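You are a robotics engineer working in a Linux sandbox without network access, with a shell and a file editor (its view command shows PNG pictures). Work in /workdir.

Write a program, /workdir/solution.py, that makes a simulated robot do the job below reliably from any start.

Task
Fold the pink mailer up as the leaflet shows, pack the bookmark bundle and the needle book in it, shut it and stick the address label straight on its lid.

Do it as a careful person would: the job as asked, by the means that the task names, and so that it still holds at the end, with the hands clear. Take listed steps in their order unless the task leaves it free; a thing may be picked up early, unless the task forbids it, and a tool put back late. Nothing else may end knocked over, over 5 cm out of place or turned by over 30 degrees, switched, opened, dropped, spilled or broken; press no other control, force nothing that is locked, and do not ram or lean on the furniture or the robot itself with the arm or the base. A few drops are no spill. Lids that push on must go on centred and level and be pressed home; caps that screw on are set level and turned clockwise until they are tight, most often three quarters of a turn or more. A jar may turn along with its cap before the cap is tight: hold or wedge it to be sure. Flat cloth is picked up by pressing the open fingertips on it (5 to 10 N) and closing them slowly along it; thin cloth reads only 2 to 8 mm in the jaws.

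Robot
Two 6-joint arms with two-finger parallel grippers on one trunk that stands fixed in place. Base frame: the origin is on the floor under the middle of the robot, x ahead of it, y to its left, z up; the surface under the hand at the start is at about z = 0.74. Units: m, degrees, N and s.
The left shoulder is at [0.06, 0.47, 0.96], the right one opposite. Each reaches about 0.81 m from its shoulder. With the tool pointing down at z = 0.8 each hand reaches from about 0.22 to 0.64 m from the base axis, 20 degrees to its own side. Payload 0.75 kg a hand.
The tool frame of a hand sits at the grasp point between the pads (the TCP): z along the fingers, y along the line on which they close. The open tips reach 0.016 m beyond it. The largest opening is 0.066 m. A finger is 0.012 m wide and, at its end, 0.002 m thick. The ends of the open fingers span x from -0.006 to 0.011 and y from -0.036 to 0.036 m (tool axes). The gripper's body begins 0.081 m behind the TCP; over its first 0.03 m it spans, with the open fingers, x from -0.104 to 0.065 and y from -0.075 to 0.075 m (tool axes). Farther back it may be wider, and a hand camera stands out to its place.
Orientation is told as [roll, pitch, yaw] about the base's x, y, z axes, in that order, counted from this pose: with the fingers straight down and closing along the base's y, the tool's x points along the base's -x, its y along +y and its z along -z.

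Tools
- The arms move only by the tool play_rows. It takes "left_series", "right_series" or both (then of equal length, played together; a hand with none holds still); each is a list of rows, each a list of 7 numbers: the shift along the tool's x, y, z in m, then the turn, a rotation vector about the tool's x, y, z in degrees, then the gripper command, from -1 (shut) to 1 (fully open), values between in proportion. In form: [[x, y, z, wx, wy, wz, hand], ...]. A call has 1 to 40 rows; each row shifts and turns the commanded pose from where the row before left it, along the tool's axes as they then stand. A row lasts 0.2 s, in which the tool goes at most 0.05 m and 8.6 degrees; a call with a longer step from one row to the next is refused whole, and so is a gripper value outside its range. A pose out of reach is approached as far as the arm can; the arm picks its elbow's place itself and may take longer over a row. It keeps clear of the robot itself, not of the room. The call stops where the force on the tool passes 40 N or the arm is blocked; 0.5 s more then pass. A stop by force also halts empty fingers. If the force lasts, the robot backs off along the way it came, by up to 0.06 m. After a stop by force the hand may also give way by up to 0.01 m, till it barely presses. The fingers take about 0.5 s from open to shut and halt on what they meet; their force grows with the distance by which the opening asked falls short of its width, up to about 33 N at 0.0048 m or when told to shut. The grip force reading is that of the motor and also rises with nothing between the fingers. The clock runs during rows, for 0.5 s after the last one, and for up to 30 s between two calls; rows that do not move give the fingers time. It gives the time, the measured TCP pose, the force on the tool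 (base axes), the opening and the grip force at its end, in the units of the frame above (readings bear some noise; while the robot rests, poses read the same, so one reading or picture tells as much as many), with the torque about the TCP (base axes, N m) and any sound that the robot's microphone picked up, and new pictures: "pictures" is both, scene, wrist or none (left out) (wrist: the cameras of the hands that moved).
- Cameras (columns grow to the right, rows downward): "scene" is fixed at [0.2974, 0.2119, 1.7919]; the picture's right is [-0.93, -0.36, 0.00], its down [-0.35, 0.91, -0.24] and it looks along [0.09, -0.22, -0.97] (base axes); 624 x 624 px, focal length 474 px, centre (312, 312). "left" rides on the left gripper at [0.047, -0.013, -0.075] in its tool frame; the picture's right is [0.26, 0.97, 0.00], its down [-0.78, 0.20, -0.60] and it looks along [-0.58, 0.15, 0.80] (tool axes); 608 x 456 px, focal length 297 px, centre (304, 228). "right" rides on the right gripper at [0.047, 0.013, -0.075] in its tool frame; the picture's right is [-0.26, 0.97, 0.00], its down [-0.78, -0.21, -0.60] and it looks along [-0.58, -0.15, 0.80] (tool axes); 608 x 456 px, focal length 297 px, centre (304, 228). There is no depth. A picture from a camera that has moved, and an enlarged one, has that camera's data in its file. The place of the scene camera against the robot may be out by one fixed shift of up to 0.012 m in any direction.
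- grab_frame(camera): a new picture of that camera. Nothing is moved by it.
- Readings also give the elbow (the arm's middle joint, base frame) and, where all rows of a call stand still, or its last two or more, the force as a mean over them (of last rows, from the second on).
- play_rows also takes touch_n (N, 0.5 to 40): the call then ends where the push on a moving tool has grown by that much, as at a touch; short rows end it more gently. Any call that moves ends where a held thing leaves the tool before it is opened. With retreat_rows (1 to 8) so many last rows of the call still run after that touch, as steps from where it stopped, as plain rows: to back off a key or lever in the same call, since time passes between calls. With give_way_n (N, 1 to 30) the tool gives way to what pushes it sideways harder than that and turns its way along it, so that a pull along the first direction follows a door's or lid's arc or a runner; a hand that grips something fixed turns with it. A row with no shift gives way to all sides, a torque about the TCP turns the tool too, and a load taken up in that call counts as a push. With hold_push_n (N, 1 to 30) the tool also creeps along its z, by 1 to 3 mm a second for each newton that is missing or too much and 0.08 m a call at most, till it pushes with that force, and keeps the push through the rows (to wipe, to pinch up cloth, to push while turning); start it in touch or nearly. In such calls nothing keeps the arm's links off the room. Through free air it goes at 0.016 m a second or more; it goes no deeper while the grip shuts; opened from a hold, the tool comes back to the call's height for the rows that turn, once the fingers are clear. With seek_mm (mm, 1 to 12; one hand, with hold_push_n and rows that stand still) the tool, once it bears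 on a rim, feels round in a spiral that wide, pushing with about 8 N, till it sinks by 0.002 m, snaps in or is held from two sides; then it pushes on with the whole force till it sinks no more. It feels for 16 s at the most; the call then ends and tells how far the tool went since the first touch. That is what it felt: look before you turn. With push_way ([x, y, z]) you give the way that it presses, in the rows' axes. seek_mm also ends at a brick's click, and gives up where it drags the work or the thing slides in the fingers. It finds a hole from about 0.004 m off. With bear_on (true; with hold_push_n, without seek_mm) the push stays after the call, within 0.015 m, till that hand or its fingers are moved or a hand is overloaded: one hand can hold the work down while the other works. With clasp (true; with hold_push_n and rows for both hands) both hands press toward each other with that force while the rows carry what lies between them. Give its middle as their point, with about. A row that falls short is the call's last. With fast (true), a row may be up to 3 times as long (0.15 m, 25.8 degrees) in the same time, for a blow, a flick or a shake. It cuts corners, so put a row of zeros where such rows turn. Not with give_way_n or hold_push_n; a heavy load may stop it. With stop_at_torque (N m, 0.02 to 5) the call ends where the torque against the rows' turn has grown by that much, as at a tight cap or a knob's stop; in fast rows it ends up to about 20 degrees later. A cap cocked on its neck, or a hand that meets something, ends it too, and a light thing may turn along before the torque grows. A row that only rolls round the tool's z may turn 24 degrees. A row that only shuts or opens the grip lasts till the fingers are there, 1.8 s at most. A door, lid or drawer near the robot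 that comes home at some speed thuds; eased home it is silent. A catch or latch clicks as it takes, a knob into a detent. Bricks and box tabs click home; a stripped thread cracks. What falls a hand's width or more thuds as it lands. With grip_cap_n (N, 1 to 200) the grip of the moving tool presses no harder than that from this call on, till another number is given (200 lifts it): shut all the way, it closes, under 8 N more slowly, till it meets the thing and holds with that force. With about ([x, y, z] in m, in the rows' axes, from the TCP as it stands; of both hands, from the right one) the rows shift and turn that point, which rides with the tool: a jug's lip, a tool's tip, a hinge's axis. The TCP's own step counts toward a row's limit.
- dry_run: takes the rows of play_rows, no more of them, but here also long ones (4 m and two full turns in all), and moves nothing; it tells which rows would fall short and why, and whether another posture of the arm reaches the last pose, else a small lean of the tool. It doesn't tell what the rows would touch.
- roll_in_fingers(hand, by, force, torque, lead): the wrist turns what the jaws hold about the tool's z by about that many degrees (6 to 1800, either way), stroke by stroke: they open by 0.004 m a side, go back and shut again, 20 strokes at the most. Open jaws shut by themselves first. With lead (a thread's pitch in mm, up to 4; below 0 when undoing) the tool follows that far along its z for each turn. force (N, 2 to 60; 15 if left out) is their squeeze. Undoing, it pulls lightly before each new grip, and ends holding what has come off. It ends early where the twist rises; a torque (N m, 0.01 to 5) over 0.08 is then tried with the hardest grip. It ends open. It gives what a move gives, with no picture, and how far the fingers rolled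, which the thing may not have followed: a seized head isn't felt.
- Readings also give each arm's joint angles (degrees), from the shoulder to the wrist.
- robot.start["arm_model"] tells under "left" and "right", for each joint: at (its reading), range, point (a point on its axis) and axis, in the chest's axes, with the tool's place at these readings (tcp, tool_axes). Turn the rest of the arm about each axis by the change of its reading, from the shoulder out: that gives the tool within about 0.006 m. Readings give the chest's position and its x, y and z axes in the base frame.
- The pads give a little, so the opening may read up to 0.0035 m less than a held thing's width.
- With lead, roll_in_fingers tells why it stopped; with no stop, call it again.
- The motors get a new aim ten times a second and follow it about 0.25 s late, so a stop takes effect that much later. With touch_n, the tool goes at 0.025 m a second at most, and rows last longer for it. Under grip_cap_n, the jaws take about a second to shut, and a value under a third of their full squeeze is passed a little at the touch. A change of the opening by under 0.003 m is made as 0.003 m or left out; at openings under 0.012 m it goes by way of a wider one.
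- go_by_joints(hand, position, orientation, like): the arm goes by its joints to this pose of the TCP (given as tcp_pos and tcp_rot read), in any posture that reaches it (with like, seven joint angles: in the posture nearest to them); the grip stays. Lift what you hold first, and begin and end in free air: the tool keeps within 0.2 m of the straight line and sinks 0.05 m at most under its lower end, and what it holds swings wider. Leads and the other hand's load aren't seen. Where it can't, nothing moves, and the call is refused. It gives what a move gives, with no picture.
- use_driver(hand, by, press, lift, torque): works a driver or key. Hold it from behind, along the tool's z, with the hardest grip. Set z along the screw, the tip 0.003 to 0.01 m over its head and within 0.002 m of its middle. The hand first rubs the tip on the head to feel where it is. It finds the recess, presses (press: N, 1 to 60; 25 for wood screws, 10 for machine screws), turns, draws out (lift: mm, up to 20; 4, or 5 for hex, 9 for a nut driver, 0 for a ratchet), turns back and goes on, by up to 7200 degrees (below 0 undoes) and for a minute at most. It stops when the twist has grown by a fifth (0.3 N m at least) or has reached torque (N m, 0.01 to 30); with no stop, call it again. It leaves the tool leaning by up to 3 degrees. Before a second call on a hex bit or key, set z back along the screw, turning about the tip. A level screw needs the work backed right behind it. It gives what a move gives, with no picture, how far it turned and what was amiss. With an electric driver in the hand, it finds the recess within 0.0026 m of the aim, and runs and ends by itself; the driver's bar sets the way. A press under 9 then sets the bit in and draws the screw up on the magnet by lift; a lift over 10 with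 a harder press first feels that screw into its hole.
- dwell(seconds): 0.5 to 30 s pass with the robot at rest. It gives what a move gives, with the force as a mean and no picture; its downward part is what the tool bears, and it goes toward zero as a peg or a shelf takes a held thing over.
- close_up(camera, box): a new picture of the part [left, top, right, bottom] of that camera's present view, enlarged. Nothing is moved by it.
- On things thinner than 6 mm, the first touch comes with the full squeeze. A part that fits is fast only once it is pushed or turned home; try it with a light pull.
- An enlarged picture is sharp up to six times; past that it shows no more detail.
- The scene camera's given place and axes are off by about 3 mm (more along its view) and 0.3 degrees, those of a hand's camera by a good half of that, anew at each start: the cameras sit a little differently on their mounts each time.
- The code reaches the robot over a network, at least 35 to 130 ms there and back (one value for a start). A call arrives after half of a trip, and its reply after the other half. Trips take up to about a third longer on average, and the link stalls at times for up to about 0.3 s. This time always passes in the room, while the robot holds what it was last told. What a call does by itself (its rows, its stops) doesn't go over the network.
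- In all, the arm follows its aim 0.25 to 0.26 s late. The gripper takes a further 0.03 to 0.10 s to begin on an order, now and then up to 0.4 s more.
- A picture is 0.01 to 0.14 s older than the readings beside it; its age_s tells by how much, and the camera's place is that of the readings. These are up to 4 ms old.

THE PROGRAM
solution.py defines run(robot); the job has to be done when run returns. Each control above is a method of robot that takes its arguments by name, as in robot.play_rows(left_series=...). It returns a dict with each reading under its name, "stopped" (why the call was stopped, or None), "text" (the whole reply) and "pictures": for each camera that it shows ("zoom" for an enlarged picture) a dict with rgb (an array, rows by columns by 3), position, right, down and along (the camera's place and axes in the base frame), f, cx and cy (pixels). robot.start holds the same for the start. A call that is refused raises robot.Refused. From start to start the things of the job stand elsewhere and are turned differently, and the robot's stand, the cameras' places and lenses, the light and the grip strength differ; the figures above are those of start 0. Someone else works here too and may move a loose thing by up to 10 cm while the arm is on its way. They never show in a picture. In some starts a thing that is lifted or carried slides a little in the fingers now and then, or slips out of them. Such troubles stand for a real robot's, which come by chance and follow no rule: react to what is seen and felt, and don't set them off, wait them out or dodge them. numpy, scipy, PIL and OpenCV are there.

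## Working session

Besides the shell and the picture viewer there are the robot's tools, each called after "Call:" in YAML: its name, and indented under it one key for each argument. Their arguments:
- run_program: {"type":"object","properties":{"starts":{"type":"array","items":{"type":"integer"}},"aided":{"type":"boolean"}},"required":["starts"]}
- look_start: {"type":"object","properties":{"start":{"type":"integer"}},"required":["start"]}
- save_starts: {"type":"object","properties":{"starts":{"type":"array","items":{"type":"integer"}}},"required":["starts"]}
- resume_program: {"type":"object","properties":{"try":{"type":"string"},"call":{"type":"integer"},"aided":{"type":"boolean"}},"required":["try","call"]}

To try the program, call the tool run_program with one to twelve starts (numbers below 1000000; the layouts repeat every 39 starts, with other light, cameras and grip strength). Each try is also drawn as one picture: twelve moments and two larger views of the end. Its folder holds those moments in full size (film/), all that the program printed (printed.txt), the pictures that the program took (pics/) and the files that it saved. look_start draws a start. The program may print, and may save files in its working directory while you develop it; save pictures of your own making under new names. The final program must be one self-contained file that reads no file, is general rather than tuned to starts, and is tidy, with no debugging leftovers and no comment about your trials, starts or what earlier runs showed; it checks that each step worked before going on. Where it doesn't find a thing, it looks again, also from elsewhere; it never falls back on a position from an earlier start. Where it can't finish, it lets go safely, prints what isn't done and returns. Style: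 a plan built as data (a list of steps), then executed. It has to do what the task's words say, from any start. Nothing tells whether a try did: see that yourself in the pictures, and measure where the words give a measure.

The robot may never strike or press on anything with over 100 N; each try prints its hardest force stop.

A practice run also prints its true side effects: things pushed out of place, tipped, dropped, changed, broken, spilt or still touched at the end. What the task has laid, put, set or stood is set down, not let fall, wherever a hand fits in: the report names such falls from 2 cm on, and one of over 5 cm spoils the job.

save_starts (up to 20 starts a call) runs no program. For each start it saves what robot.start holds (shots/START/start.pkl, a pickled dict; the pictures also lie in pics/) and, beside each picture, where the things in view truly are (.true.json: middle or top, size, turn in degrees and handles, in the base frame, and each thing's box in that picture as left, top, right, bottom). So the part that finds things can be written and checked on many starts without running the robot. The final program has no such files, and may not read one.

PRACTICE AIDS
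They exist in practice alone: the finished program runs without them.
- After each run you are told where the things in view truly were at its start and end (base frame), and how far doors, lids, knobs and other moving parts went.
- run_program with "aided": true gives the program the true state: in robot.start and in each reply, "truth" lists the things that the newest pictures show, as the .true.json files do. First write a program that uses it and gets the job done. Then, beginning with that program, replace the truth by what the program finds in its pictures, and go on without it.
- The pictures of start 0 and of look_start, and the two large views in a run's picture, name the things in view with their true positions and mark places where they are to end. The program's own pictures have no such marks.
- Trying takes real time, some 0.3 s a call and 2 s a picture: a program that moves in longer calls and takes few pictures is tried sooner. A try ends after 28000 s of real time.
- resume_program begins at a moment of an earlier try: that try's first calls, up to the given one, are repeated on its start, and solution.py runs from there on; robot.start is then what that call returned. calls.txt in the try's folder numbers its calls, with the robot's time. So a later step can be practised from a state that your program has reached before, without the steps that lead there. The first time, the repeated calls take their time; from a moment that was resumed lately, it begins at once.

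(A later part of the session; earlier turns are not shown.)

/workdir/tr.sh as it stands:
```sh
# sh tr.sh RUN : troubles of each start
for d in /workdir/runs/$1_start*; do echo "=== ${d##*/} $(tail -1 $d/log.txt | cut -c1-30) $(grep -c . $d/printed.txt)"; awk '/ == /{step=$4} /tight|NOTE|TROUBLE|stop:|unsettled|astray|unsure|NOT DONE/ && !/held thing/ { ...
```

Call:
run_program:
  starts: [0,35,37,38,34,40,41,42]
  aided: true

```text
start 0: the program ran to its end; ended at 943 s after 709 calls; force stops 0; side effects: none; picture: runs/091_start0/film.png
truly, at the start (base frame, m): pink mailer middle [0.357, -0.019, 0.741], turned -114.0 degrees; bookmark bundle middle [0.46, 0.282, 0.753], turned 134.0 degrees; pink mailer inside top [0.36, -0.021, 0.743], turned -114.0 degrees; needle book middle [0.538, 0.351, 0.753], turned 128.0 degrees; address label middle [0.399, -0.416, 0.815], turned -65.0 degrees; pink mailer left inner wall middle [0.433, 0.149, 0.741], turned to -0.0 degrees (shut 90.0, open 0.0); pink mailer left front ear middle [0.33, 0.114, 0.741], turned to -0.0 degrees (shut 90.0, open 0.0); pink mailer left wall top middle [0.42, 0.12, 0.741], turned to -0.0 degrees (shut 90.0, open 0.0); pink mailer right front ear middle [0.239, -0.087, 0.741], turned to -0.0 degrees (shut 90.0, open 0.0); pink mailer right outer wall middle [0.307, -0.129, 0.741], turned to -0.0 degrees (shut 90.0, open 0.0); pink mailer left outer wall middle [0.407, 0.09, 0.741], turned to -0.0 degrees (shut 90.0, open 0.0); pink mailer right wall top middle [0.293, -0.159, 0.741], turned to -0.0 degrees (shut 90.0, open 0.0); pink mailer right inner wall middle [0.28, -0.188, 0.741], turned to 0.0 degrees (shut 90.0, open 0.0); pink mailer front wall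 middle [0.283, 0.014, 0.741], turned to 0.0 degrees (shut 90.0, open 0.0); pink mailer right back ear middle [0.384, -0.152, 0.741], turned to 0.0 degrees (shut 90.0, open 0.0); white order tray middle [0.501, 0.318, 0.746], turned 132.0 degrees
truly, at the end (base frame, m): pink mailer middle [0.349, -0.094, 0.741], turned -101.0 degrees; bookmark bundle middle [0.46, 0.282, 0.753], turned 134.0 degrees; pink mailer inside top [0.353, -0.095, 0.743], turned -101.0 degrees; needle book middle [0.538, 0.351, 0.753], turned 128.0 degrees; address label middle [0.399, -0.416, 0.815], turned -65.0 degrees; pink mailer left inner wall middle [0.368, 0.001, 0.8], turned to 71.9 degrees (shut 90.0, open 0.0); pink mailer right outer wall middle [0.325, -0.213, 0.742], turned to 0.1 degrees (shut 90.0, open 0.0); pink mailer right front ear middle [0.27, -0.19, 0.769], turned to -13.2 degrees (shut 90.0, open 0.0); pink mailer left wall top middle [0.373, 0.029, 0.792], turned to 44.9 degrees (shut 90.0, open 0.0); pink mailer front wall middle [0.296, -0.084, 0.771], turned to 85.3 degrees (shut 90.0, open 0.0); pink mailer right back ear middle [0.393, -0.212, 0.768], turned to -30.9 degrees (shut 90.0, open 0.0); pink mailer left front ear middle [0.335, -0.002, 0.771], turned to 89.3 degrees (shut 90.0, open 0.0); pink mailer back wall middle [0.402, -0.105, 0.771], turned to 84.0 degrees (shut 90.0, open 0.0); pink mailer left outer wall middle [0.37, 0.012, 0.765], turned to 52.7 degrees (shut 90.0, open 0.0); pink mailer left back ear middle [0.398, -0.014, 0.772], turned to 87.0 degrees (shut 90.0, open 0.0); pink mailer right wall top middle [0.319, -0.245, 0.742], turned to -0.3 degrees (shut 90.0, open 0.0)
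truly, parts that move: pink mailer left inner wall turns from 90 (shut) to 0 (open) degrees: -0 at the start, -0 to 124.6 on the way, 71.9 at the end; pink mailer left front ear turns from 90 (shut) to 0 (open) degrees: -0 at the start, -30 to 165.4 on the way, 89.3 at the end; pink mailer left wall top turns from 90 (shut) to 0 (open) degrees: -0 at the start, -0.4 to 83.1 on the way, 44.9 at the end; pink mailer right front ear turns from 90 (shut) to 0 (open) degrees: -0 at the start, -27.9 to 0.3 on the way, -13.2 at the end; pink mailer right outer wall turns from 90 (shut) to 0 (open) degrees: -0 at the start, -0.1 to 1.6 on the way, 0.1 at the end; pink mailer left outer wall turns from 90 (shut) to 0 (open) degrees: -0 at the start, -4.4 to 91.8 on the way, 52.7 at the end; pink mailer right wall top turns from 90 (shut) to 0 (open) degrees: -0 at the start, -0.5 to 1.2 on the way, -0.3 at the end; pink mailer right inner wall turns from 90 (shut) to 0 (open) degrees: 0 at the start, 0 to 0.6 on the way, 0.3 at the end
Trouble: the left side has sprung back.
Trouble: the left side has sprung back.
Trouble: the left side has sprung back.
Trouble: the left side has sprung back.
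Trouble: the left side has sprung back.
Trouble: the left side has sprung back.
FAILED 8 roll the left side in and lock it
calls 709 sim 943 real 811

start 35: the program ran to its end; ended at 1313 s after 945 calls; force stops 0; side effects: none; picture: runs/091_start35/film.png
truly, at the start (base frame, m): pink mailer middle [0.302, 0.072, 0.741], turned -119.0 degrees; bookmark bundle middle [0.317, 0.386, 0.753], turned 142.0 degrees; pink mailer inside top [0.305, 0.07, 0.743], turned -119.0 degrees; needle book middle [0.385, 0.466, 0.753], turned 136.0 degrees; address label middle [0.365, -0.264, 0.815], turned -77.0 degrees; white order tray middle [0.353, 0.428, 0.746], turned 140.0 degrees; pink mailer right outer wall middle [0.243, -0.033, 0.741], turned to -0.0 degrees (shut 90.0, open 0.0); pink mailer right back ear middle [0.318, -0.063, 0.741], turned to 0.0 degrees (shut 90.0, open 0.0); pink mailer right wall top middle [0.227, -0.062, 0.741], turned to -0.0 degrees (shut 90.0, open 0.0); pink mailer back wall middle [0.373, 0.032, 0.741], turned to -0.0 degrees (shut 90.0, open 0.0); pink mailer right front ear middle [0.179, 0.015, 0.741], turned to -0.0 degrees (shut 90.0, open 0.0); pink mailer right inner wall middle [0.211, -0.09, 0.741], turned to -0.0 degrees (shut 90.0, open 0.0); pink mailer left inner wall middle [0.392, 0.234, 0.741], turned to -0.0 degrees (shut 90.0, open 0.0); pink mailer front wall middle [0.231, 0.111, 0.741], turned to 0.0 degrees (shut 90.0, open 0.0); pink mailer right lid wing middle [0.393, -0.095, 0.741], turned to 0.0 degrees (shut 90.0, open 0.0); pink mailer lid middle [0.442, -0.006, 0.741], turned to -0.0 degrees (shut 90.0, open 0.0)
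truly, at the end (base frame, m): pink mailer middle [0.349, 0.004, 0.741], turned -76.0 degrees; address label middle [0.355, -0.015, 0.8], turned -79.0 degrees; white order tray middle [0.35, 0.429, 0.746], turned 138.0 degrees; label feeder middle [0.413, -0.254, 0.777], turned -77.0 degrees; yellow t-shirt middle [0.55, -0.53, 0.78], its own corners (two of the hem, then the upper outer ends) [[0.537, -0.56, 0.751], [0.546, -0.502, 0.747], [0.521, -0.444, 0.746], [0.604, -0.58, 0.746]], the middle of its top edge [0.554, -0.487, 0.791], 17% lying open; pink mailer left wall top middle [0.328, 0.089, 0.8], turned to 93.4 degrees (shut 90.0, open 0.0); pink mailer left outer wall middle [0.327, 0.093, 0.771], turned to 89.5 degrees (shut 90.0, open 0.0); pink mailer right wall top middle [0.37, -0.081, 0.8], turned to 93.6 degrees (shut 90.0, open 0.0); pink mailer right front ear middle [0.342, -0.088, 0.77], turned to 89.4 degrees (shut 90.0, open 0.0); pink mailer left inner wall middle [0.329, 0.086, 0.771], turned to 85.9 degrees (shut 90.0, open 0.0); pink mailer left front ear middle [0.299, 0.082, 0.77], turned to 89.4 degrees (shut 90.0, open 0.0); pink mailer right outer wall middle [0.371, -0.084, 0.771], turned to 89.5 degrees (shut 90.0, open 0.0); pink mailer left lid wing middle [0.332, 0.08, 0.777], turned to 95.2 degrees (shut 90.0, open 0.0); pink mailer right inner wall middle [0.369, -0.077, 0.771], turned to 85.7 degrees (shut 90.0, open 0.0); pink mailer right lid wing middle [0.369, -0.071, 0.777], turned to 93.7 degrees (shut 90.0, open 0.0); cream sewing basket middle [0.652, -0.522, 0.767], turned -90.0 degrees
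truly, parts that move: pink mailer right outer wall turns from 90 (shut) to 0 (open) degrees: -0 at the start, -7.9 to 90.6 on the way, 89.5 at the end; pink mailer right back ear turns from 90 (shut) to 0 (open) degrees: 0 at the start, -60.5 to 163.9 on the way, 89.5 at the end; pink mailer right wall top turns from 90 (shut) to 0 (open) degrees: -0 at the start, -0.2 to 98.4 on the way, 93.6 at the end; pink mailer back wall turns from 90 (shut) to 0 (open) degrees: -0 at the start, -0.2 to 155.4 on the way, 91.2 at the end; pink mailer right front ear turns from 90 (shut) to 0 (open) degrees: -0 at the start, -41.8 to 161.7 on the way, 89.4 at the end; pink mailer right inner wall turns from 90 (shut) to 0 (open) degrees: -0 at the start, -0 to 112.5 on the way, 85.7 at the end; pink mailer left inner wall turns from 90 (shut) to 0 (open) degrees: -0 at the start, -0 to 112.2 on the way, 85.9 at the end; pink mailer front wall turns from 90 (shut) to 0 (open) degrees: 0 at the start, 0 to 150.2 on the way, 89.3 at the end
Trouble: the bookmark bundle slipped out of the fingers.
Trouble: the needle book slipped out of the fingers.
calls 945 sim 1313 real 1097

start 37: the program ran to its end; ended at 1274 s after 901 calls; force stops 0; side effects: order bookmarks was dropped, not set down; bookmark bundle was let fall 6 cm into its place; picture: runs/091_start37/film.png
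truly, at the start (base frame, m): pink mailer middle [0.285, -0.029, 0.741], turned -83.0 degrees; bookmark bundle middle [0.393, 0.352, 0.753], turned 109.0 degrees; pink mailer inside top [0.289, -0.029, 0.743], turned -83.0 degrees; needle book middle [0.493, 0.383, 0.753], turned 103.0 degrees; address label middle [0.387, -0.335, 0.815], turned -108.0 degrees; pink mailer right back ear middle [0.377, -0.129, 0.741], turned to 0.0 degrees (shut 90.0, open 0.0); pink mailer right outer wall middle [0.299, -0.149, 0.741], turned to -0.0 degrees (shut 90.0, open 0.0); pink mailer right wall top middle [0.303, -0.182, 0.741], turned to -0.0 degrees (shut 90.0, open 0.0); pink mailer back wall middle [0.366, -0.02, 0.741], turned to -0.0 degrees (shut 90.0, open 0.0); pink mailer right inner wall middle [0.307, -0.213, 0.741], turned to -0.0 degrees (shut 90.0, open 0.0); pink mailer right lid wing middle [0.457, -0.11, 0.741], turned to 0.0 degrees (shut 90.0, open 0.0); pink mailer right front ear middle [0.219, -0.148, 0.741], turned to -0.0 degrees (shut 90.0, open 0.0); pink mailer left inner wall middle [0.263, 0.155, 0.741], turned to -0.0 degrees (shut 90.0, open 0.0); pink mailer lid middle [0.444, -0.01, 0.741], turned to -0.0 degrees (shut 90.0, open 0.0); pink mailer front wall middle [0.205, -0.039, 0.741], turned to 0.0 degrees (shut 90.0, open 0.0); pink mailer left wall top middle [0.267, 0.123, 0.741], turned to -0.0 degrees (shut 90.0, open 0.0)
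truly, at the end (base frame, m): pink mailer middle [0.364, 0.038, 0.741], turned -78.0 degrees; address label middle [0.367, 0.016, 0.8], turned -79.0 degrees; label feeder middle [0.433, -0.35, 0.777], turned -108.0 degrees; white order tray middle [0.445, 0.369, 0.746], turned 107.0 degrees; pink mailer left wall top middle [0.346, 0.124, 0.8], turned to 93.2 degrees (shut 90.0, open 0.0); pink mailer left outer wall middle [0.345, 0.127, 0.771], turned to 89.5 degrees (shut 90.0, open 0.0); pink mailer left inner wall middle [0.347, 0.12, 0.771], turned to 86.1 degrees (shut 90.0, open 0.0); pink mailer left front ear middle [0.317, 0.117, 0.77], turned to 89.4 degrees (shut 90.0, open 0.0); pink mailer left lid wing middle [0.349, 0.114, 0.777], turned to 95.0 degrees (shut 90.0, open 0.0); yellow t-shirt middle [0.551, -0.629, 0.78], its own corners (two of the hem, then the upper outer ends) [[0.537, -0.66, 0.751], [0.547, -0.602, 0.747], [0.521, -0.544, 0.746], [0.604, -0.68, 0.746]], the middle of its top edge [0.554, -0.587, 0.791], 17% lying open; pink mailer right wall top middle [0.382, -0.048, 0.8], turned to 93.5 degrees (shut 90.0, open 0.0); pink mailer right front ear middle [0.353, -0.054, 0.77], turned to 89.4 degrees (shut 90.0, open 0.0); pink mailer lid middle [0.364, 0.038, 0.798], turned to 91.5 degrees (shut 90.0, open 0.0); pink mailer right outer wall middle [0.382, -0.051, 0.771], turned to 89.5 degrees (shut 90.0, open 0.0); pink mailer right inner wall middle [0.381, -0.045, 0.771], turned to 85.8 degrees (shut 90.0, open 0.0); pink mailer back wall middle [0.414, 0.048, 0.771], turned to 91.2 degrees (shut 90.0, open 0.0)
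truly, parts that move: pink mailer right back ear turns from 90 (shut) to 0 (open) degrees: 0 at the start, -59.2 to 163.4 on the way, 89.5 at the end; pink mailer right outer wall turns from 90 (shut) to 0 (open) degrees: -0 at the start, -9.2 to 90.6 on the way, 89.5 at the end; pink mailer right wall top turns from 90 (shut) to 0 (open) degrees: -0 at the start, -0.4 to 98.6 on the way, 93.5 at the end; pink mailer back wall turns from 90 (shut) to 0 (open) degrees: -0 at the start, -0.1 to 155.1 on the way, 91.2 at the end; pink mailer right inner wall turns from 90 (shut) to 0 (open) degrees: -0 at the start, -0 to 114.1 on the way, 85.8 at the end; pink mailer right lid wing turns from 90 (shut) to 0 (open) degrees: 0 at the start, -2 to 159.7 on the way, 93.7 at the end; pink mailer right front ear turns from 90 (shut) to 0 (open) degrees: -0 at the start, -33.6 to 153.6 on the way, 89.4 at the end; pink mailer left inner wall turns from 90 (shut) to 0 (open) degrees: -0 at the start, -0 to 116.2 on the way, 86.1 at the end
Trouble: the bookmark bundle slipped out of the fingers.
Trouble: the needle book slipped out of the fingers.
calls 901 sim 1274 real 1049

start 38: the program ran to its end; ended at 1297 s after 924 calls; force stops 0; side effects: none; picture: runs/091_start38/film.png
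truly, at the start (base frame, m): pink mailer middle [0.347, 0.043, 0.741], turned -109.0 degrees; bookmark bundle middle [0.467, 0.479, 0.753], turned -46.0 degrees; pink mailer inside top [0.351, 0.042, 0.743], turned -109.0 degrees; needle book middle [0.389, 0.409, 0.753], turned -52.0 degrees; address label middle [0.4, -0.295, 0.815], turned -89.0 degrees; white order tray middle [0.426, 0.443, 0.746], turned -48.0 degrees; pink mailer right front ear middle [0.237, -0.036, 0.741], turned to -0.0 degrees (shut 90.0, open 0.0); pink mailer right outer wall middle [0.309, -0.071, 0.741], turned to -0.0 degrees (shut 90.0, open 0.0); pink mailer right wall top middle [0.298, -0.102, 0.741], turned to -0.0 degrees (shut 90.0, open 0.0); pink mailer front wall middle [0.271, 0.069, 0.741], turned to 0.0 degrees (shut 90.0, open 0.0); pink mailer left inner wall middle [0.406, 0.219, 0.741], turned to -0.0 degrees (shut 90.0, open 0.0); pink mailer right inner wall middle [0.288, -0.133, 0.741], turned to -0.0 degrees (shut 90.0, open 0.0); pink mailer right back ear middle [0.388, -0.087, 0.741], turned to 0.0 degrees (shut 90.0, open 0.0); pink mailer back wall middle [0.424, 0.017, 0.741], turned to -0.0 degrees (shut 90.0, open 0.0); pink mailer left wall top middle [0.396, 0.188, 0.741], turned to -0.0 degrees (shut 90.0, open 0.0); pink mailer left outer wall middle [0.386, 0.157, 0.741], turned to -0.0 degrees (shut 90.0, open 0.0)
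truly, at the end (base frame, m): pink mailer middle [0.354, 0.04, 0.741], turned -79.0 degrees; address label middle [0.355, 0.024, 0.8], turned -81.0 degrees; white order tray middle [0.426, 0.442, 0.746], turned -48.0 degrees; label feeder middle [0.444, -0.296, 0.777], turned -88.0 degrees; pink mailer left wall top middle [0.336, 0.126, 0.8], turned to 92.6 degrees (shut 90.0, open 0.0); pink mailer left outer wall middle [0.336, 0.13, 0.771], turned to 89.5 degrees (shut 90.0, open 0.0); pink mailer left front ear middle [0.308, 0.121, 0.77], turned to 89.4 degrees (shut 90.0, open 0.0); pink mailer left inner wall middle [0.337, 0.123, 0.772], turned to 86.7 degrees (shut 90.0, open 0.0); pink mailer left lid wing middle [0.34, 0.117, 0.777], turned to 93.9 degrees (shut 90.0, open 0.0); yellow t-shirt middle [0.6, -0.529, 0.78], its own corners (two of the hem, then the upper outer ends) [[0.587, -0.56, 0.751], [0.597, -0.502, 0.747], [0.571, -0.444, 0.746], [0.654, -0.58, 0.746]], the middle of its top edge [0.604, -0.487, 0.791], 17% lying open; pink mailer right wall top middle [0.371, -0.046, 0.8], turned to 92.8 degrees (shut 90.0, open 0.0); pink mailer right front ear middle [0.342, -0.051, 0.77], turned to 89.4 degrees (shut 90.0, open 0.0); pink mailer lid middle [0.354, 0.04, 0.798], turned to 91.5 degrees (shut 90.0, open 0.0); pink mailer right outer wall middle [0.371, -0.049, 0.771], turned to 89.5 degrees (shut 90.0, open 0.0); pink mailer right inner wall middle [0.37, -0.042, 0.772], turned to 86.5 degrees (shut 90.0, open 0.0); pink mailer right lid wing middle [0.37, -0.036, 0.777], turned to 94.9 degrees (shut 90.0, open 0.0)
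truly, parts that move: pink mailer right front ear turns from 90 (shut) to 0 (open) degrees: -0 at the start, -33.7 to 160.8 on the way, 89.4 at the end; pink mailer right outer wall turns from 90 (shut) to 0 (open) degrees: -0 at the start, -7.1 to 90.6 on the way, 89.5 at the end; pink mailer right wall top turns from 90 (shut) to 0 (open) degrees: -0 at the start, -0.4 to 98.5 on the way, 92.8 at the end; pink mailer front wall turns from 90 (shut) to 0 (open) degrees: 0 at the start, 0 to 148.2 on the way, 89.2 at the end; pink mailer left inner wall turns from 90 (shut) to 0 (open) degrees: -0 at the start, -0 to 118.6 on the way, 86.7 at the end; pink mailer right inner wall turns from 90 (shut) to 0 (open) degrees: -0 at the start, -0 to 117.7 on the way, 86.5 at the end; pink mailer right back ear turns from 90 (shut) to 0 (open) degrees: 0 at the start, -60.4 to 166.6 on the way, 89.4 at the end; pink mailer back wall turns from 90 (shut) to 0 (open) degrees: -0 at the start, -0.1 to 155.4 on the way, 91.2 at the end
Trouble: the bookmark bundle slipped out of the fingers.
Trouble: the needle book slipped out of the fingers.
calls 924 sim 1297 real 1065

start 34: the program ran to its end; ended at 1304 s after 907 calls; force stops 0; side effects: none; picture: runs/091_start34/film.png
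truly, at the start (base frame, m): pink mailer middle [0.318, 0.169, 0.741], turned -65.0 degrees; bookmark bundle middle [0.437, 0.457, 0.753], turned -114.0 degrees; pink mailer inside top [0.321, 0.171, 0.743], turned -65.0 degrees; needle book middle [0.343, 0.504, 0.753], turned -120.0 degrees; address label middle [0.359, -0.224, 0.815], turned -106.0 degrees; pink mailer right front ear middle [0.293, 0.035, 0.741], turned to -0.0 degrees (shut 90.0, open 0.0); pink mailer right outer wall middle [0.369, 0.06, 0.741], turned to -0.0 degrees (shut 90.0, open 0.0); pink mailer right wall top middle [0.383, 0.03, 0.741], turned to -0.0 degrees (shut 90.0, open 0.0); pink mailer right inner wall middle [0.397, 0.001, 0.741], turned to -0.0 degrees (shut 90.0, open 0.0); pink mailer front wall middle [0.245, 0.134, 0.741], turned to 0.0 degrees (shut 90.0, open 0.0); pink mailer right back ear middle [0.437, 0.104, 0.741], turned to 0.0 degrees (shut 90.0, open 0.0); pink mailer back wall middle [0.391, 0.204, 0.741], turned to -0.0 degrees (shut 90.0, open 0.0); pink mailer left front ear middle [0.198, 0.234, 0.741], turned to -0.0 degrees (shut 90.0, open 0.0); label feeder middle [0.405, -0.237, 0.777], turned -106.0 degrees; white order tray middle [0.388, 0.482, 0.746], turned -116.0 degrees; pink mailer right lid wing middle [0.506, 0.147, 0.741], turned to 0.0 degrees (shut 90.0, open 0.0)
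truly, at the end (base frame, m): pink mailer middle [0.367, 0.043, 0.741], turned -77.0 degrees; address label middle [0.369, 0.026, 0.8], turned -79.0 degrees; white order tray middle [0.388, 0.482, 0.746], turned -116.0 degrees; label feeder middle [0.402, -0.239, 0.777], turned -104.0 degrees; yellow t-shirt middle [0.55, -0.48, 0.78], its own corners (two of the hem, then the upper outer ends) [[0.537, -0.51, 0.751], [0.546, -0.452, 0.747], [0.521, -0.394, 0.746], [0.604, -0.53, 0.746]], the middle of its top edge [0.554, -0.437, 0.791], 17% lying open; pink mailer left wall top middle [0.348, 0.128, 0.8], turned to 93.1 degrees (shut 90.0, open 0.0); pink mailer left outer wall middle [0.347, 0.132, 0.771], turned to 89.5 degrees (shut 90.0, open 0.0); pink mailer left inner wall middle [0.349, 0.125, 0.771], turned to 86.2 degrees (shut 90.0, open 0.0); pink mailer left front ear middle [0.32, 0.122, 0.77], turned to 89.4 degrees (shut 90.0, open 0.0); pink mailer left lid wing middle [0.352, 0.119, 0.777], turned to 94.7 degrees (shut 90.0, open 0.0); pink mailer lid middle [0.368, 0.043, 0.798], turned to 91.5 degrees (shut 90.0, open 0.0); pink mailer right front ear middle [0.358, -0.049, 0.77], turned to 89.4 degrees (shut 90.0, open 0.0); pink mailer right wall top middle [0.386, -0.043, 0.8], turned to 93.4 degrees (shut 90.0, open 0.0); pink mailer back wall middle [0.417, 0.054, 0.771], turned to 91.2 degrees (shut 90.0, open 0.0); pink mailer tuck flap middle [0.32, 0.032, 0.77], turned to 88.1 degrees (shut 90.0, open 0.0); pink mailer front wall middle [0.317, 0.031, 0.771], turned to 89.3 degrees (shut 90.0, open 0.0)
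truly, parts that move: pink mailer right front ear turns from 90 (shut) to 0 (open) degrees: -0 at the start, -28.9 to 157.5 on the way, 89.4 at the end; pink mailer right outer wall turns from 90 (shut) to 0 (open) degrees: -0 at the start, -7.4 to 90.6 on the way, 89.5 at the end; pink mailer right wall top turns from 90 (shut) to 0 (open) degrees: -0 at the start, -0.3 to 98.4 on the way, 93.4 at the end; pink mailer right inner wall turns from 90 (shut) to 0 (open) degrees: -0 at the start, -0.1 to 117.6 on the way, 85.9 at the end; pink mailer front wall turns from 90 (shut) to 0 (open) degrees: 0 at the start, 0 to 147.2 on the way, 89.3 at the end; pink mailer right back ear turns from 90 (shut) to 0 (open) degrees: 0 at the start, -55 to 163.6 on the way, 89.5 at the end; pink mailer back wall turns from 90 (shut) to 0 (open) degrees: -0 at the start, -0.2 to 153.8 on the way, 91.2 at the end; pink mailer left front ear turns from 90 (shut) to 0 (open) degrees: -0 at the start, -31.4 to 163.4 on the way, 89.4 at the end
calls 907 sim 1304 real 1088

start 40: the program ran to its end; ended at 1400 s after 1013 calls; force stops 0; side effects: none; picture: runs/091_start40/film.png
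truly, at the start (base frame, m): pink mailer middle [0.324, 0.002, 0.741], turned -99.0 degrees; bookmark bundle middle [0.444, 0.355, 0.753], turned 40.0 degrees; pink mailer inside top [0.328, 0.001, 0.743], turned -99.0 degrees; needle book middle [0.508, 0.272, 0.753], turned 34.0 degrees; address label middle [0.363, -0.39, 0.815], turned -95.0 degrees; pink mailer left inner wall middle [0.352, 0.185, 0.741], turned to -0.0 degrees (shut 90.0, open 0.0); pink mailer left wall top middle [0.347, 0.153, 0.741], turned to -0.0 degrees (shut 90.0, open 0.0); pink mailer left outer wall middle [0.342, 0.121, 0.741], turned to -0.0 degrees (shut 90.0, open 0.0); pink mailer left back ear middle [0.419, 0.098, 0.741], turned to 0.0 degrees (shut 90.0, open 0.0); pink mailer left front ear middle [0.262, 0.122, 0.741], turned to -0.0 degrees (shut 90.0, open 0.0); white order tray middle [0.477, 0.312, 0.746], turned 38.0 degrees; pink mailer left lid wing middle [0.498, 0.078, 0.741], turned to 0.0 degrees (shut 90.0, open 0.0); pink mailer right outer wall middle [0.306, -0.118, 0.741], turned to -0.0 degrees (shut 90.0, open 0.0); pink mailer right wall top middle [0.301, -0.15, 0.741], turned to -0.0 degrees (shut 90.0, open 0.0); pink mailer right back ear middle [0.387, -0.119, 0.741], turned to 0.0 degrees (shut 90.0, open 0.0); pink mailer right inner wall middle [0.297, -0.182, 0.741], turned to -0.0 degrees (shut 90.0, open 0.0)
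truly, at the end (base frame, m): address label middle [0.359, 0.024, 0.8], turned -78.0 degrees; label feeder middle [0.406, -0.396, 0.777], turned -95.0 degrees; white order tray middle [0.478, 0.312, 0.746], turned 38.0 degrees; pink mailer left wall top middle [0.336, 0.13, 0.8], turned to 93.2 degrees (shut 90.0, open 0.0); pink mailer left outer wall middle [0.335, 0.134, 0.771], turned to 89.5 degrees (shut 90.0, open 0.0); pink mailer left inner wall middle [0.336, 0.127, 0.771], turned to 86.1 degrees (shut 90.0, open 0.0); pink mailer left front ear middle [0.307, 0.125, 0.77], turned to 89.4 degrees (shut 90.0, open 0.0); pink mailer left lid wing middle [0.339, 0.121, 0.777], turned to 94.6 degrees (shut 90.0, open 0.0); yellow t-shirt middle [0.551, -0.629, 0.78], its own corners (two of the hem, then the upper outer ends) [[0.537, -0.66, 0.751], [0.547, -0.602, 0.747], [0.521, -0.544, 0.746], [0.604, -0.68, 0.746]], the middle of its top edge [0.554, -0.587, 0.791], 17% lying open; pink mailer lid middle [0.353, 0.044, 0.798], turned to 91.5 degrees (shut 90.0, open 0.0); pink mailer right wall top middle [0.369, -0.042, 0.8], turned to 91.6 degrees (shut 90.0, open 0.0); pink mailer right front ear middle [0.34, -0.047, 0.77], turned to 89.4 degrees (shut 90.0, open 0.0); pink mailer right outer wall middle [0.369, -0.045, 0.771], turned to 89.5 degrees (shut 90.0, open 0.0); pink mailer back wall middle [0.402, 0.054, 0.771], turned to 91.2 degrees (shut 90.0, open 0.0); pink mailer right inner wall middle [0.368, -0.038, 0.772], turned to 87.7 degrees (shut 90.0, open 0.0); pink mailer tuck flap middle [0.304, 0.035, 0.77], turned to 88.1 degrees (shut 90.0, open 0.0)
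truly, parts that move: pink mailer left inner wall turns from 90 (shut) to 0 (open) degrees: -0 at the start, -0 to 113.6 on the way, 86.1 at the end; pink mailer left wall top turns from 90 (shut) to 0 (open) degrees: -0 at the start, -0.6 to 98.3 on the way, 93.2 at the end; pink mailer left outer wall turns from 90 (shut) to 0 (open) degrees: -0 at the start, -7.6 to 90.5 on the way, 89.5 at the end; pink mailer left back ear turns from 90 (shut) to 0 (open) degrees: 0 at the start, -60.9 to 152.2 on the way, 89.5 at the end; pink mailer left front ear turns from 90 (shut) to 0 (open) degrees: -0 at the start, -33.6 to 160.9 on the way, 89.4 at the end; pink mailer left lid wing turns from 90 (shut) to 0 (open) degrees: 0 at the start, -1.4 to 160.8 on the way, 94.6 at the end; pink mailer right outer wall turns from 90 (shut) to 0 (open) degrees: -0 at the start, -7.6 to 90.6 on the way, 89.5 at the end; pink mailer right wall top turns from 90 (shut) to 0 (open) degrees: -0 at the start, -0.4 to 98.5 on the way, 91.6 at the end
Trouble: the mailer has moved.
Trouble: the mailer has moved.
Trouble: the mailer has moved.
Trouble: the needle book has moved.
calls 1013 sim 1400 real 1249

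start 41: the program ran to its end; ended at 1316 s after 948 calls; force stops 0; side effects: none; picture: runs/091_start41/film.png
truly, at the start (base frame, m): pink mailer middle [0.287, -0.028, 0.741], turned -96.0 degrees; bookmark bundle middle [0.384, 0.261, 0.753], turned 139.0 degrees; pink mailer inside top [0.291, -0.028, 0.743], turned -96.0 degrees; needle book middle [0.455, 0.338, 0.753], turned 133.0 degrees; address label middle [0.384, -0.386, 0.815], turned -76.0 degrees; pink mailer left inner wall middle [0.305, 0.157, 0.741], turned to -0.0 degrees (shut 90.0, open 0.0); pink mailer left wall top middle [0.302, 0.125, 0.741], turned to -0.0 degrees (shut 90.0, open 0.0); pink mailer left outer wall middle [0.299, 0.092, 0.741], turned to -0.0 degrees (shut 90.0, open 0.0); pink mailer left back ear middle [0.377, 0.074, 0.741], turned to 0.0 degrees (shut 90.0, open 0.0); pink mailer left front ear middle [0.219, 0.089, 0.741], turned to -0.0 degrees (shut 90.0, open 0.0); pink mailer right back ear middle [0.355, -0.145, 0.741], turned to 0.0 degrees (shut 90.0, open 0.0); pink mailer right outer wall middle [0.275, -0.148, 0.741], turned to -0.0 degrees (shut 90.0, open 0.0); pink mailer right wall top middle [0.272, -0.18, 0.741], turned to -0.0 degrees (shut 90.0, open 0.0); pink mailer right inner wall middle [0.268, -0.212, 0.741], turned to -0.0 degrees (shut 90.0, open 0.0); pink mailer back wall middle [0.368, -0.036, 0.741], turned to -0.0 degrees (shut 90.0, open 0.0); pink mailer right lid wing middle [0.437, -0.144, 0.741], turned to 0.0 degrees (shut 90.0, open 0.0)
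truly, at the end (base frame, m): address label middle [0.364, 0.009, 0.8], turned -81.0 degrees; label feeder middle [0.431, -0.375, 0.777], turned -76.0 degrees; white order tray middle [0.422, 0.302, 0.746], turned 138.0 degrees; pink mailer left wall top middle [0.347, 0.116, 0.8], turned to 92.8 degrees (shut 90.0, open 0.0); pink mailer left outer wall middle [0.347, 0.119, 0.771], turned to 89.5 degrees (shut 90.0, open 0.0); pink mailer left front ear middle [0.318, 0.111, 0.77], turned to 89.4 degrees (shut 90.0, open 0.0); pink mailer left inner wall middle [0.348, 0.112, 0.771], turned to 86.5 degrees (shut 90.0, open 0.0); pink mailer left lid wing middle [0.35, 0.107, 0.777], turned to 92.1 degrees (shut 90.0, open 0.0); yellow t-shirt middle [0.55, -0.63, 0.78], its own corners (two of the hem, then the upper outer ends) [[0.537, -0.66, 0.751], [0.546, -0.602, 0.747], [0.521, -0.544, 0.746], [0.604, -0.68, 0.746]], the middle of its top edge [0.554, -0.587, 0.791], 17% lying open; pink mailer right wall top middle [0.373, -0.058, 0.8], turned to 93.2 degrees (shut 90.0, open 0.0); pink mailer right front ear middle [0.344, -0.062, 0.77], turned to 89.4 degrees (shut 90.0, open 0.0); pink mailer right outer wall middle [0.374, -0.061, 0.771], turned to 89.5 degrees (shut 90.0, open 0.0); pink mailer right inner wall middle [0.373, -0.054, 0.771], turned to 86.1 degrees (shut 90.0, open 0.0); pink mailer right lid wing middle [0.373, -0.048, 0.777], turned to 94.3 degrees (shut 90.0, open 0.0); pink mailer lid middle [0.361, 0.029, 0.798], turned to 91.5 degrees (shut 90.0, open 0.0); pink mailer front wall middle [0.309, 0.021, 0.771], turned to 89.3 degrees (shut 90.0, open 0.0)
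truly, parts that move: pink mailer left inner wall turns from 90 (shut) to 0 (open) degrees: -0 at the start, -0 to 119.2 on the way, 86.5 at the end; pink mailer left wall top turns from 90 (shut) to 0 (open) degrees: -0 at the start, -0.5 to 95.4 on the way, 92.8 at the end; pink mailer left outer wall turns from 90 (shut) to 0 (open) degrees: -0 at the start, -6.1 to 90.5 on the way, 89.5 at the end; pink mailer left back ear turns from 90 (shut) to 0 (open) degrees: 0 at the start, -61.3 to 154.4 on the way, 89.5 at the end; pink mailer left front ear turns from 90 (shut) to 0 (open) degrees: -0 at the start, -33.2 to 162.2 on the way, 89.4 at the end; pink mailer right back ear turns from 90 (shut) to 0 (open) degrees: 0 at the start, -61.3 to 162.3 on the way, 89.5 at the end; pink mailer right outer wall turns from 90 (shut) to 0 (open) degrees: -0 at the start, -7.4 to 90.6 on the way, 89.5 at the end; pink mailer right wall top turns from 90 (shut) to 0 (open) degrees: -0 at the start, -0.5 to 98.4 on the way, 93.2 at the end
Trouble: the mailer has moved.
Trouble: the mailer has moved.
calls 948 sim 1316 real 1118

start 42: the program ran to its end; ended at 1327 s after 901 calls; force stops 0; side effects: none; picture: runs/091_start42/film.png
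truly, at the start (base frame, m): pink mailer middle [0.345, -0.04, 0.741], turned -106.0 degrees; bookmark bundle middle [0.513, 0.212, 0.753], turned 163.0 degrees; pink mailer inside top [0.349, -0.041, 0.743], turned -106.0 degrees; needle book middle [0.548, 0.311, 0.753], turned 157.0 degrees; address label middle [0.432, -0.42, 0.815], turned -82.0 degrees; pink mailer left inner wall middle [0.397, 0.138, 0.741], turned to -0.0 degrees (shut 90.0, open 0.0); pink mailer left wall top middle [0.388, 0.107, 0.741], turned to -0.0 degrees (shut 90.0, open 0.0); pink mailer left outer wall middle [0.379, 0.076, 0.741], turned to -0.0 degrees (shut 90.0, open 0.0); pink mailer left front ear middle [0.299, 0.087, 0.741], turned to -0.0 degrees (shut 90.0, open 0.0); pink mailer left back ear middle [0.452, 0.044, 0.741], turned to 0.0 degrees (shut 90.0, open 0.0); white order tray middle [0.532, 0.264, 0.746], turned 161.0 degrees; pink mailer left lid wing middle [0.528, 0.012, 0.741], turned to 0.0 degrees (shut 90.0, open 0.0); pink mailer front wall middle [0.268, -0.018, 0.741], turned to 0.0 degrees (shut 90.0, open 0.0); pink mailer back wall middle [0.423, -0.063, 0.741], turned to -0.0 degrees (shut 90.0, open 0.0); pink mailer right outer wall middle [0.312, -0.156, 0.741], turned to -0.0 degrees (shut 90.0, open 0.0); pink mailer right back ear middle [0.392, -0.168, 0.741], turned to 0.0 degrees (shut 90.0, open 0.0)
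truly, at the end (base frame, m): address label middle [0.381, 0.003, 0.8], turned -79.0 degrees; label feeder middle [0.476, -0.413, 0.777], turned -83.0 degrees; pink mailer left wall top middle [0.362, 0.109, 0.8], turned to 93.7 degrees (shut 90.0, open 0.0); white order tray middle [0.532, 0.264, 0.746], turned 161.0 degrees; pink mailer left outer wall middle [0.361, 0.112, 0.771], turned to 89.5 degrees (shut 90.0, open 0.0); pink mailer left inner wall middle [0.363, 0.105, 0.771], turned to 85.6 degrees (shut 90.0, open 0.0); pink mailer right wall top middle [0.393, -0.064, 0.8], turned to 93.6 degrees (shut 90.0, open 0.0); pink mailer right front ear middle [0.364, -0.069, 0.77], turned to 89.4 degrees (shut 90.0, open 0.0); pink mailer right outer wall middle [0.394, -0.067, 0.771], turned to 89.5 degrees (shut 90.0, open 0.0); pink mailer right inner wall middle [0.392, -0.06, 0.771], turned to 85.7 degrees (shut 90.0, open 0.0); pink mailer right lid wing middle [0.392, -0.054, 0.777], turned to 94.3 degrees (shut 90.0, open 0.0); pink mailer lid middle [0.378, 0.022, 0.798], turned to 91.5 degrees (shut 90.0, open 0.0); yellow t-shirt middle [0.601, -0.629, 0.78], its own corners (two of the hem, then the upper outer ends) [[0.587, -0.66, 0.751], [0.597, -0.602, 0.747], [0.571, -0.544, 0.746], [0.654, -0.68, 0.746]], the middle of its top edge [0.604, -0.587, 0.791], 17% lying open; pink mailer tuck flap middle [0.329, 0.014, 0.77], turned to 88.1 degrees (shut 90.0, open 0.0); pink mailer front wall middle [0.326, 0.013, 0.771], turned to 89.3 degrees (shut 90.0, open 0.0); pink mailer back wall middle [0.428, 0.031, 0.771], turned to 91.2 degrees (shut 90.0, open 0.0)
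truly, parts that move: pink mailer left inner wall turns from 90 (shut) to 0 (open) degrees: -0 at the start, -0 to 111.4 on the way, 85.6 at the end; pink mailer left wall top turns from 90 (shut) to 0 (open) degrees: -0 at the start, -0.4 to 97.7 on the way, 93.7 at the end; pink mailer left outer wall turns from 90 (shut) to 0 (open) degrees: -0 at the start, -7.6 to 90.5 on the way, 89.5 at the end; pink mailer left front ear turns from 90 (shut) to 0 (open) degrees: -0 at the start, -35.2 to 163 on the way, 89.4 at the end; pink mailer left back ear turns from 90 (shut) to 0 (open) degrees: 0 at the start, -61.7 to 158.7 on the way, 89.5 at the end; pink mailer left lid wing turns from 90 (shut) to 0 (open) degrees: 0 at the start, -2.5 to 162.2 on the way, 94.8 at the end; pink mailer front wall turns from 90 (shut) to 0 (open) degrees: 0 at the start, 0 to 148.1 on the way, 89.3 at the end; pink mailer back wall turns from 90 (shut) to 0 (open) degrees: -0 at the start, -0.1 to 155.8 on the way, 91.2 at the end
Trouble: the mailer has moved.
Trouble: the label has moved.
While drawing back: the right hand cannot reach [ 314. -498.  870.].
calls 901 sim 1327 real 1098
```

```bash
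cd /workdir && sh tr.sh 091 | grep -v SABOT | cut -c1-110 | head -70; awk '/== 7 /,/NOT DONE/' runs/091_start0/log.txt | cut -c1-200; grep calibrated runs/091_start0/log.txt
```

```text
=== 091_start0 709 943 == end 8
  step8 450 635 TROUBLE the left side has sprung back
  step8 454 638 NOT DONE roll the left side in and lock it
  step8 489 675 TROUBLE the left side has sprung back
  step8 493 677 NOT DONE roll the left side in and lock it
  step8 535 727 TROUBLE the left side has sprung back
  step8 539 730 NOT DONE roll the left side in and lock it
  step8 603 818 TROUBLE the left side has sprung back
  step8 607 820 NOT DONE roll the left side in and lock it
  step8 666 901 TROUBLE the left side has sprung back
  step8 670 904 NOT DONE roll the left side in and lock it
  step8 705 940 TROUBLE the left side has sprung back
  step8 709 943 NOT DONE roll the left side in and lock it
=== 091_start34 907 1304 == end 1
  step11 517 740 tight way right -2
=== 091_start35 945 1313 == end 3
  step3 227 329 unsettled right 3 0.6
  step5 303 440 tight way right -2
  step11 530 754 tight way right -12
  step17 763 1068 TROUBLE the bookmark bundle slipped out of the fingers
  step17 765 1068 NOT DONE pack the bookmark bundle
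  step18 806 1122 TROUBLE the needle book slipped out of the fingers
  step18 808 1122 NOT DONE pack the needle book
=== 091_start37 901 1274 == end 3
  step17 742 1033 TROUBLE the bookmark bundle slipped out of the fingers
  step18 762 1065 TROUBLE the needle book slipped out of the fingers
  step18 764 1065 NOT DONE pack the needle book
=== 091_start38 924 1297 == end 3
  step3 155 217 tight way right -1
  step17 732 1014 TROUBLE the bookmark bundle slipped out of the fingers
  step17 734 1014 NOT DONE pack the bookmark bundle
  step18 778 1081 TROUBLE the needle book slipped out of the fingers
  step18 780 1081 NOT DONE pack the needle book
  step21 870 1194 NOT DONE lay the label on the lid
=== 091_start40 1013 1400 == end 5
  step1 37 42 TROUBLE the mailer has moved
  step1 41 46 NOT DONE raise the back wall
  step5 310 438 tight place 9
  step6 403 571 TROUBLE the mailer has moved
  step6 404 573 NOT DONE fold the left back ear in
  step13 684 941 TROUBLE the mailer has moved
  step13 688 945 NOT DONE bend the tuck flap
  step18 875 1200 TROUBLE the needle book has moved
  step18 877 1200 NOT DONE pack the needle book
=== 091_start41 948 1316 == end 3
  step2 104 130 tight way right -3
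  step5 326 468 TROUBLE the mailer has moved
  step5 329 468 NOT DONE fold the left front ear in
  step19 832 1146 TROUBLE the mailer has moved
  step19 835 1146 NOT DONE shut the lid
=== 091_start42 901 1327 == end 4
  step3 172 254 tight way right -8
  step5 283 420 tight place 4
  step7 360 533 tight place 5
  step11 492 725 tight way right -7
  step11 498 738 TROUBLE the mailer has moved
  step11 503 745 NOT DONE raise the right side
  step20 819 1169 TROUBLE the label has moved
  step20 819 1169 NOT DONE peel the label off its feeder
385 541 == 7 raise the left side
388 541 look (-0.1,0.0,0.0) err(-0.8,-3.1,-0.7) 1185/45
396 561 look (-1.9,1.1,0.1) err(-0.3,-3.6,-0.7) 945/14
397 563 hold right lag[ 2 -1  1] F[ 1 -1 18]
400 563 look (0.0,0.1,0.0) err(-1.3,-3.6,-0.6) 880/15
406 572 look (0.3,-0.1,-0.0) err(-1.0,-3.7,-0.6) 865/15 LI=0/0(e0,s5)
407 574 lag [ 0.4 -2.   0.5]
408 576 pinch L inner 54.8
409 580 pried 54.4 lag[ 1  0 -1] F[-14 -13  20]
414 583 look (0.1,-0.0,-0.2) err(-0.9,-3.7,-0.8) 816/15 LI=9/10(e4,s5)
419 592 look (-0.1,-0.0,0.1) err(-1.0,-3.7,-0.8) 988/14
420 597 hooked lag[3 1 2] F[-6 -9  4]
424 601 look (0.2,0.4,0.1) err(-0.8,-3.4,-0.7) 1086/18 LO=37/999(e44,s1) LI=9/13(e14,s5)
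424 601 == 8 roll the left side in and lock it
429 609 look (0.3,0.2,-0.0) err(-0.5,-3.2,-0.7) 731/15
431 614 roll lag[ 4 -3 -3] F[-11 -11   5]
432 616 roll lag[ 3 -3 -4] F[ -9 -10   6]
433 617 roll lag[ 1 -3 -5] F[ -9 -10   5]
434 618 roll lag[-2 -2 -4] F[-10  -9   3]
435 619 roll lag[-4  0 -3] F[-10 -12   3]
436 620 roll lag[-4  0 -3] F[-14 -12   4]
437 621 shut 10.7 lag[ 0  0 -2] F[-7 -9  0]
438 623 shut 8.5 lag[-1  0 -2] F[16 13  1]
439 624 down 8.5 False lag[-1  1 -3] F[14 13  0]
440 625 down 8.5 False lag[-1  0 -8] F[-17 -17  12]
441 626 down 9.2 False lag[ -1   0 -12] F[-20 -17  14]
442 628 down 10.0 False lag[ -1  -1 -12] F[-13 -11  15]
443 629 down 10.0 False lag[ -1  -1 -13] F[-20 -17  17]
444 630 down 10.4 False lag[ -1  -2 -13] F[-20 -19  17]
445 631 down 10.4 False lag[ -1  -4 -11] F[ 6  4 14]
450 635 look (0.2,0.5,-0.4) err(-1.1,-3.8,-0.1) 529/10 LO=53/52(e90,s1) LT=26/45(e90,s10) LI=84/65(e90,s10)
450 635 look (-0.1,0.5,-0.5) err(-1.3,-3.8,-0.1) 536/10 LO=53/52(e52,s1) LT=51/45(e54,s10) LI=59/65(e62,s11)
450 635 TROUBLE the left side has sprung back
454 638 look (0.7,-0.3,-0.0) err(-1.8,-3.3,-0.2) 695/11 LO=53/52(e53,s1) LT=52/45(e51,s10) LI=58/65(e59,s11)
454 638 look (0.7,-0.3,-0.0) err(-1.8,-3.3,-0.2) 695/11 LO=53/52(e52,s1) LT=51/45(e54,s10) LI=58/65(e62,s11)
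454 638 NOT DONE roll the left side in and lock it
16 22 calibrated 18 [ 1.1 -4.1 -5.6  2.6 -0.8]
```

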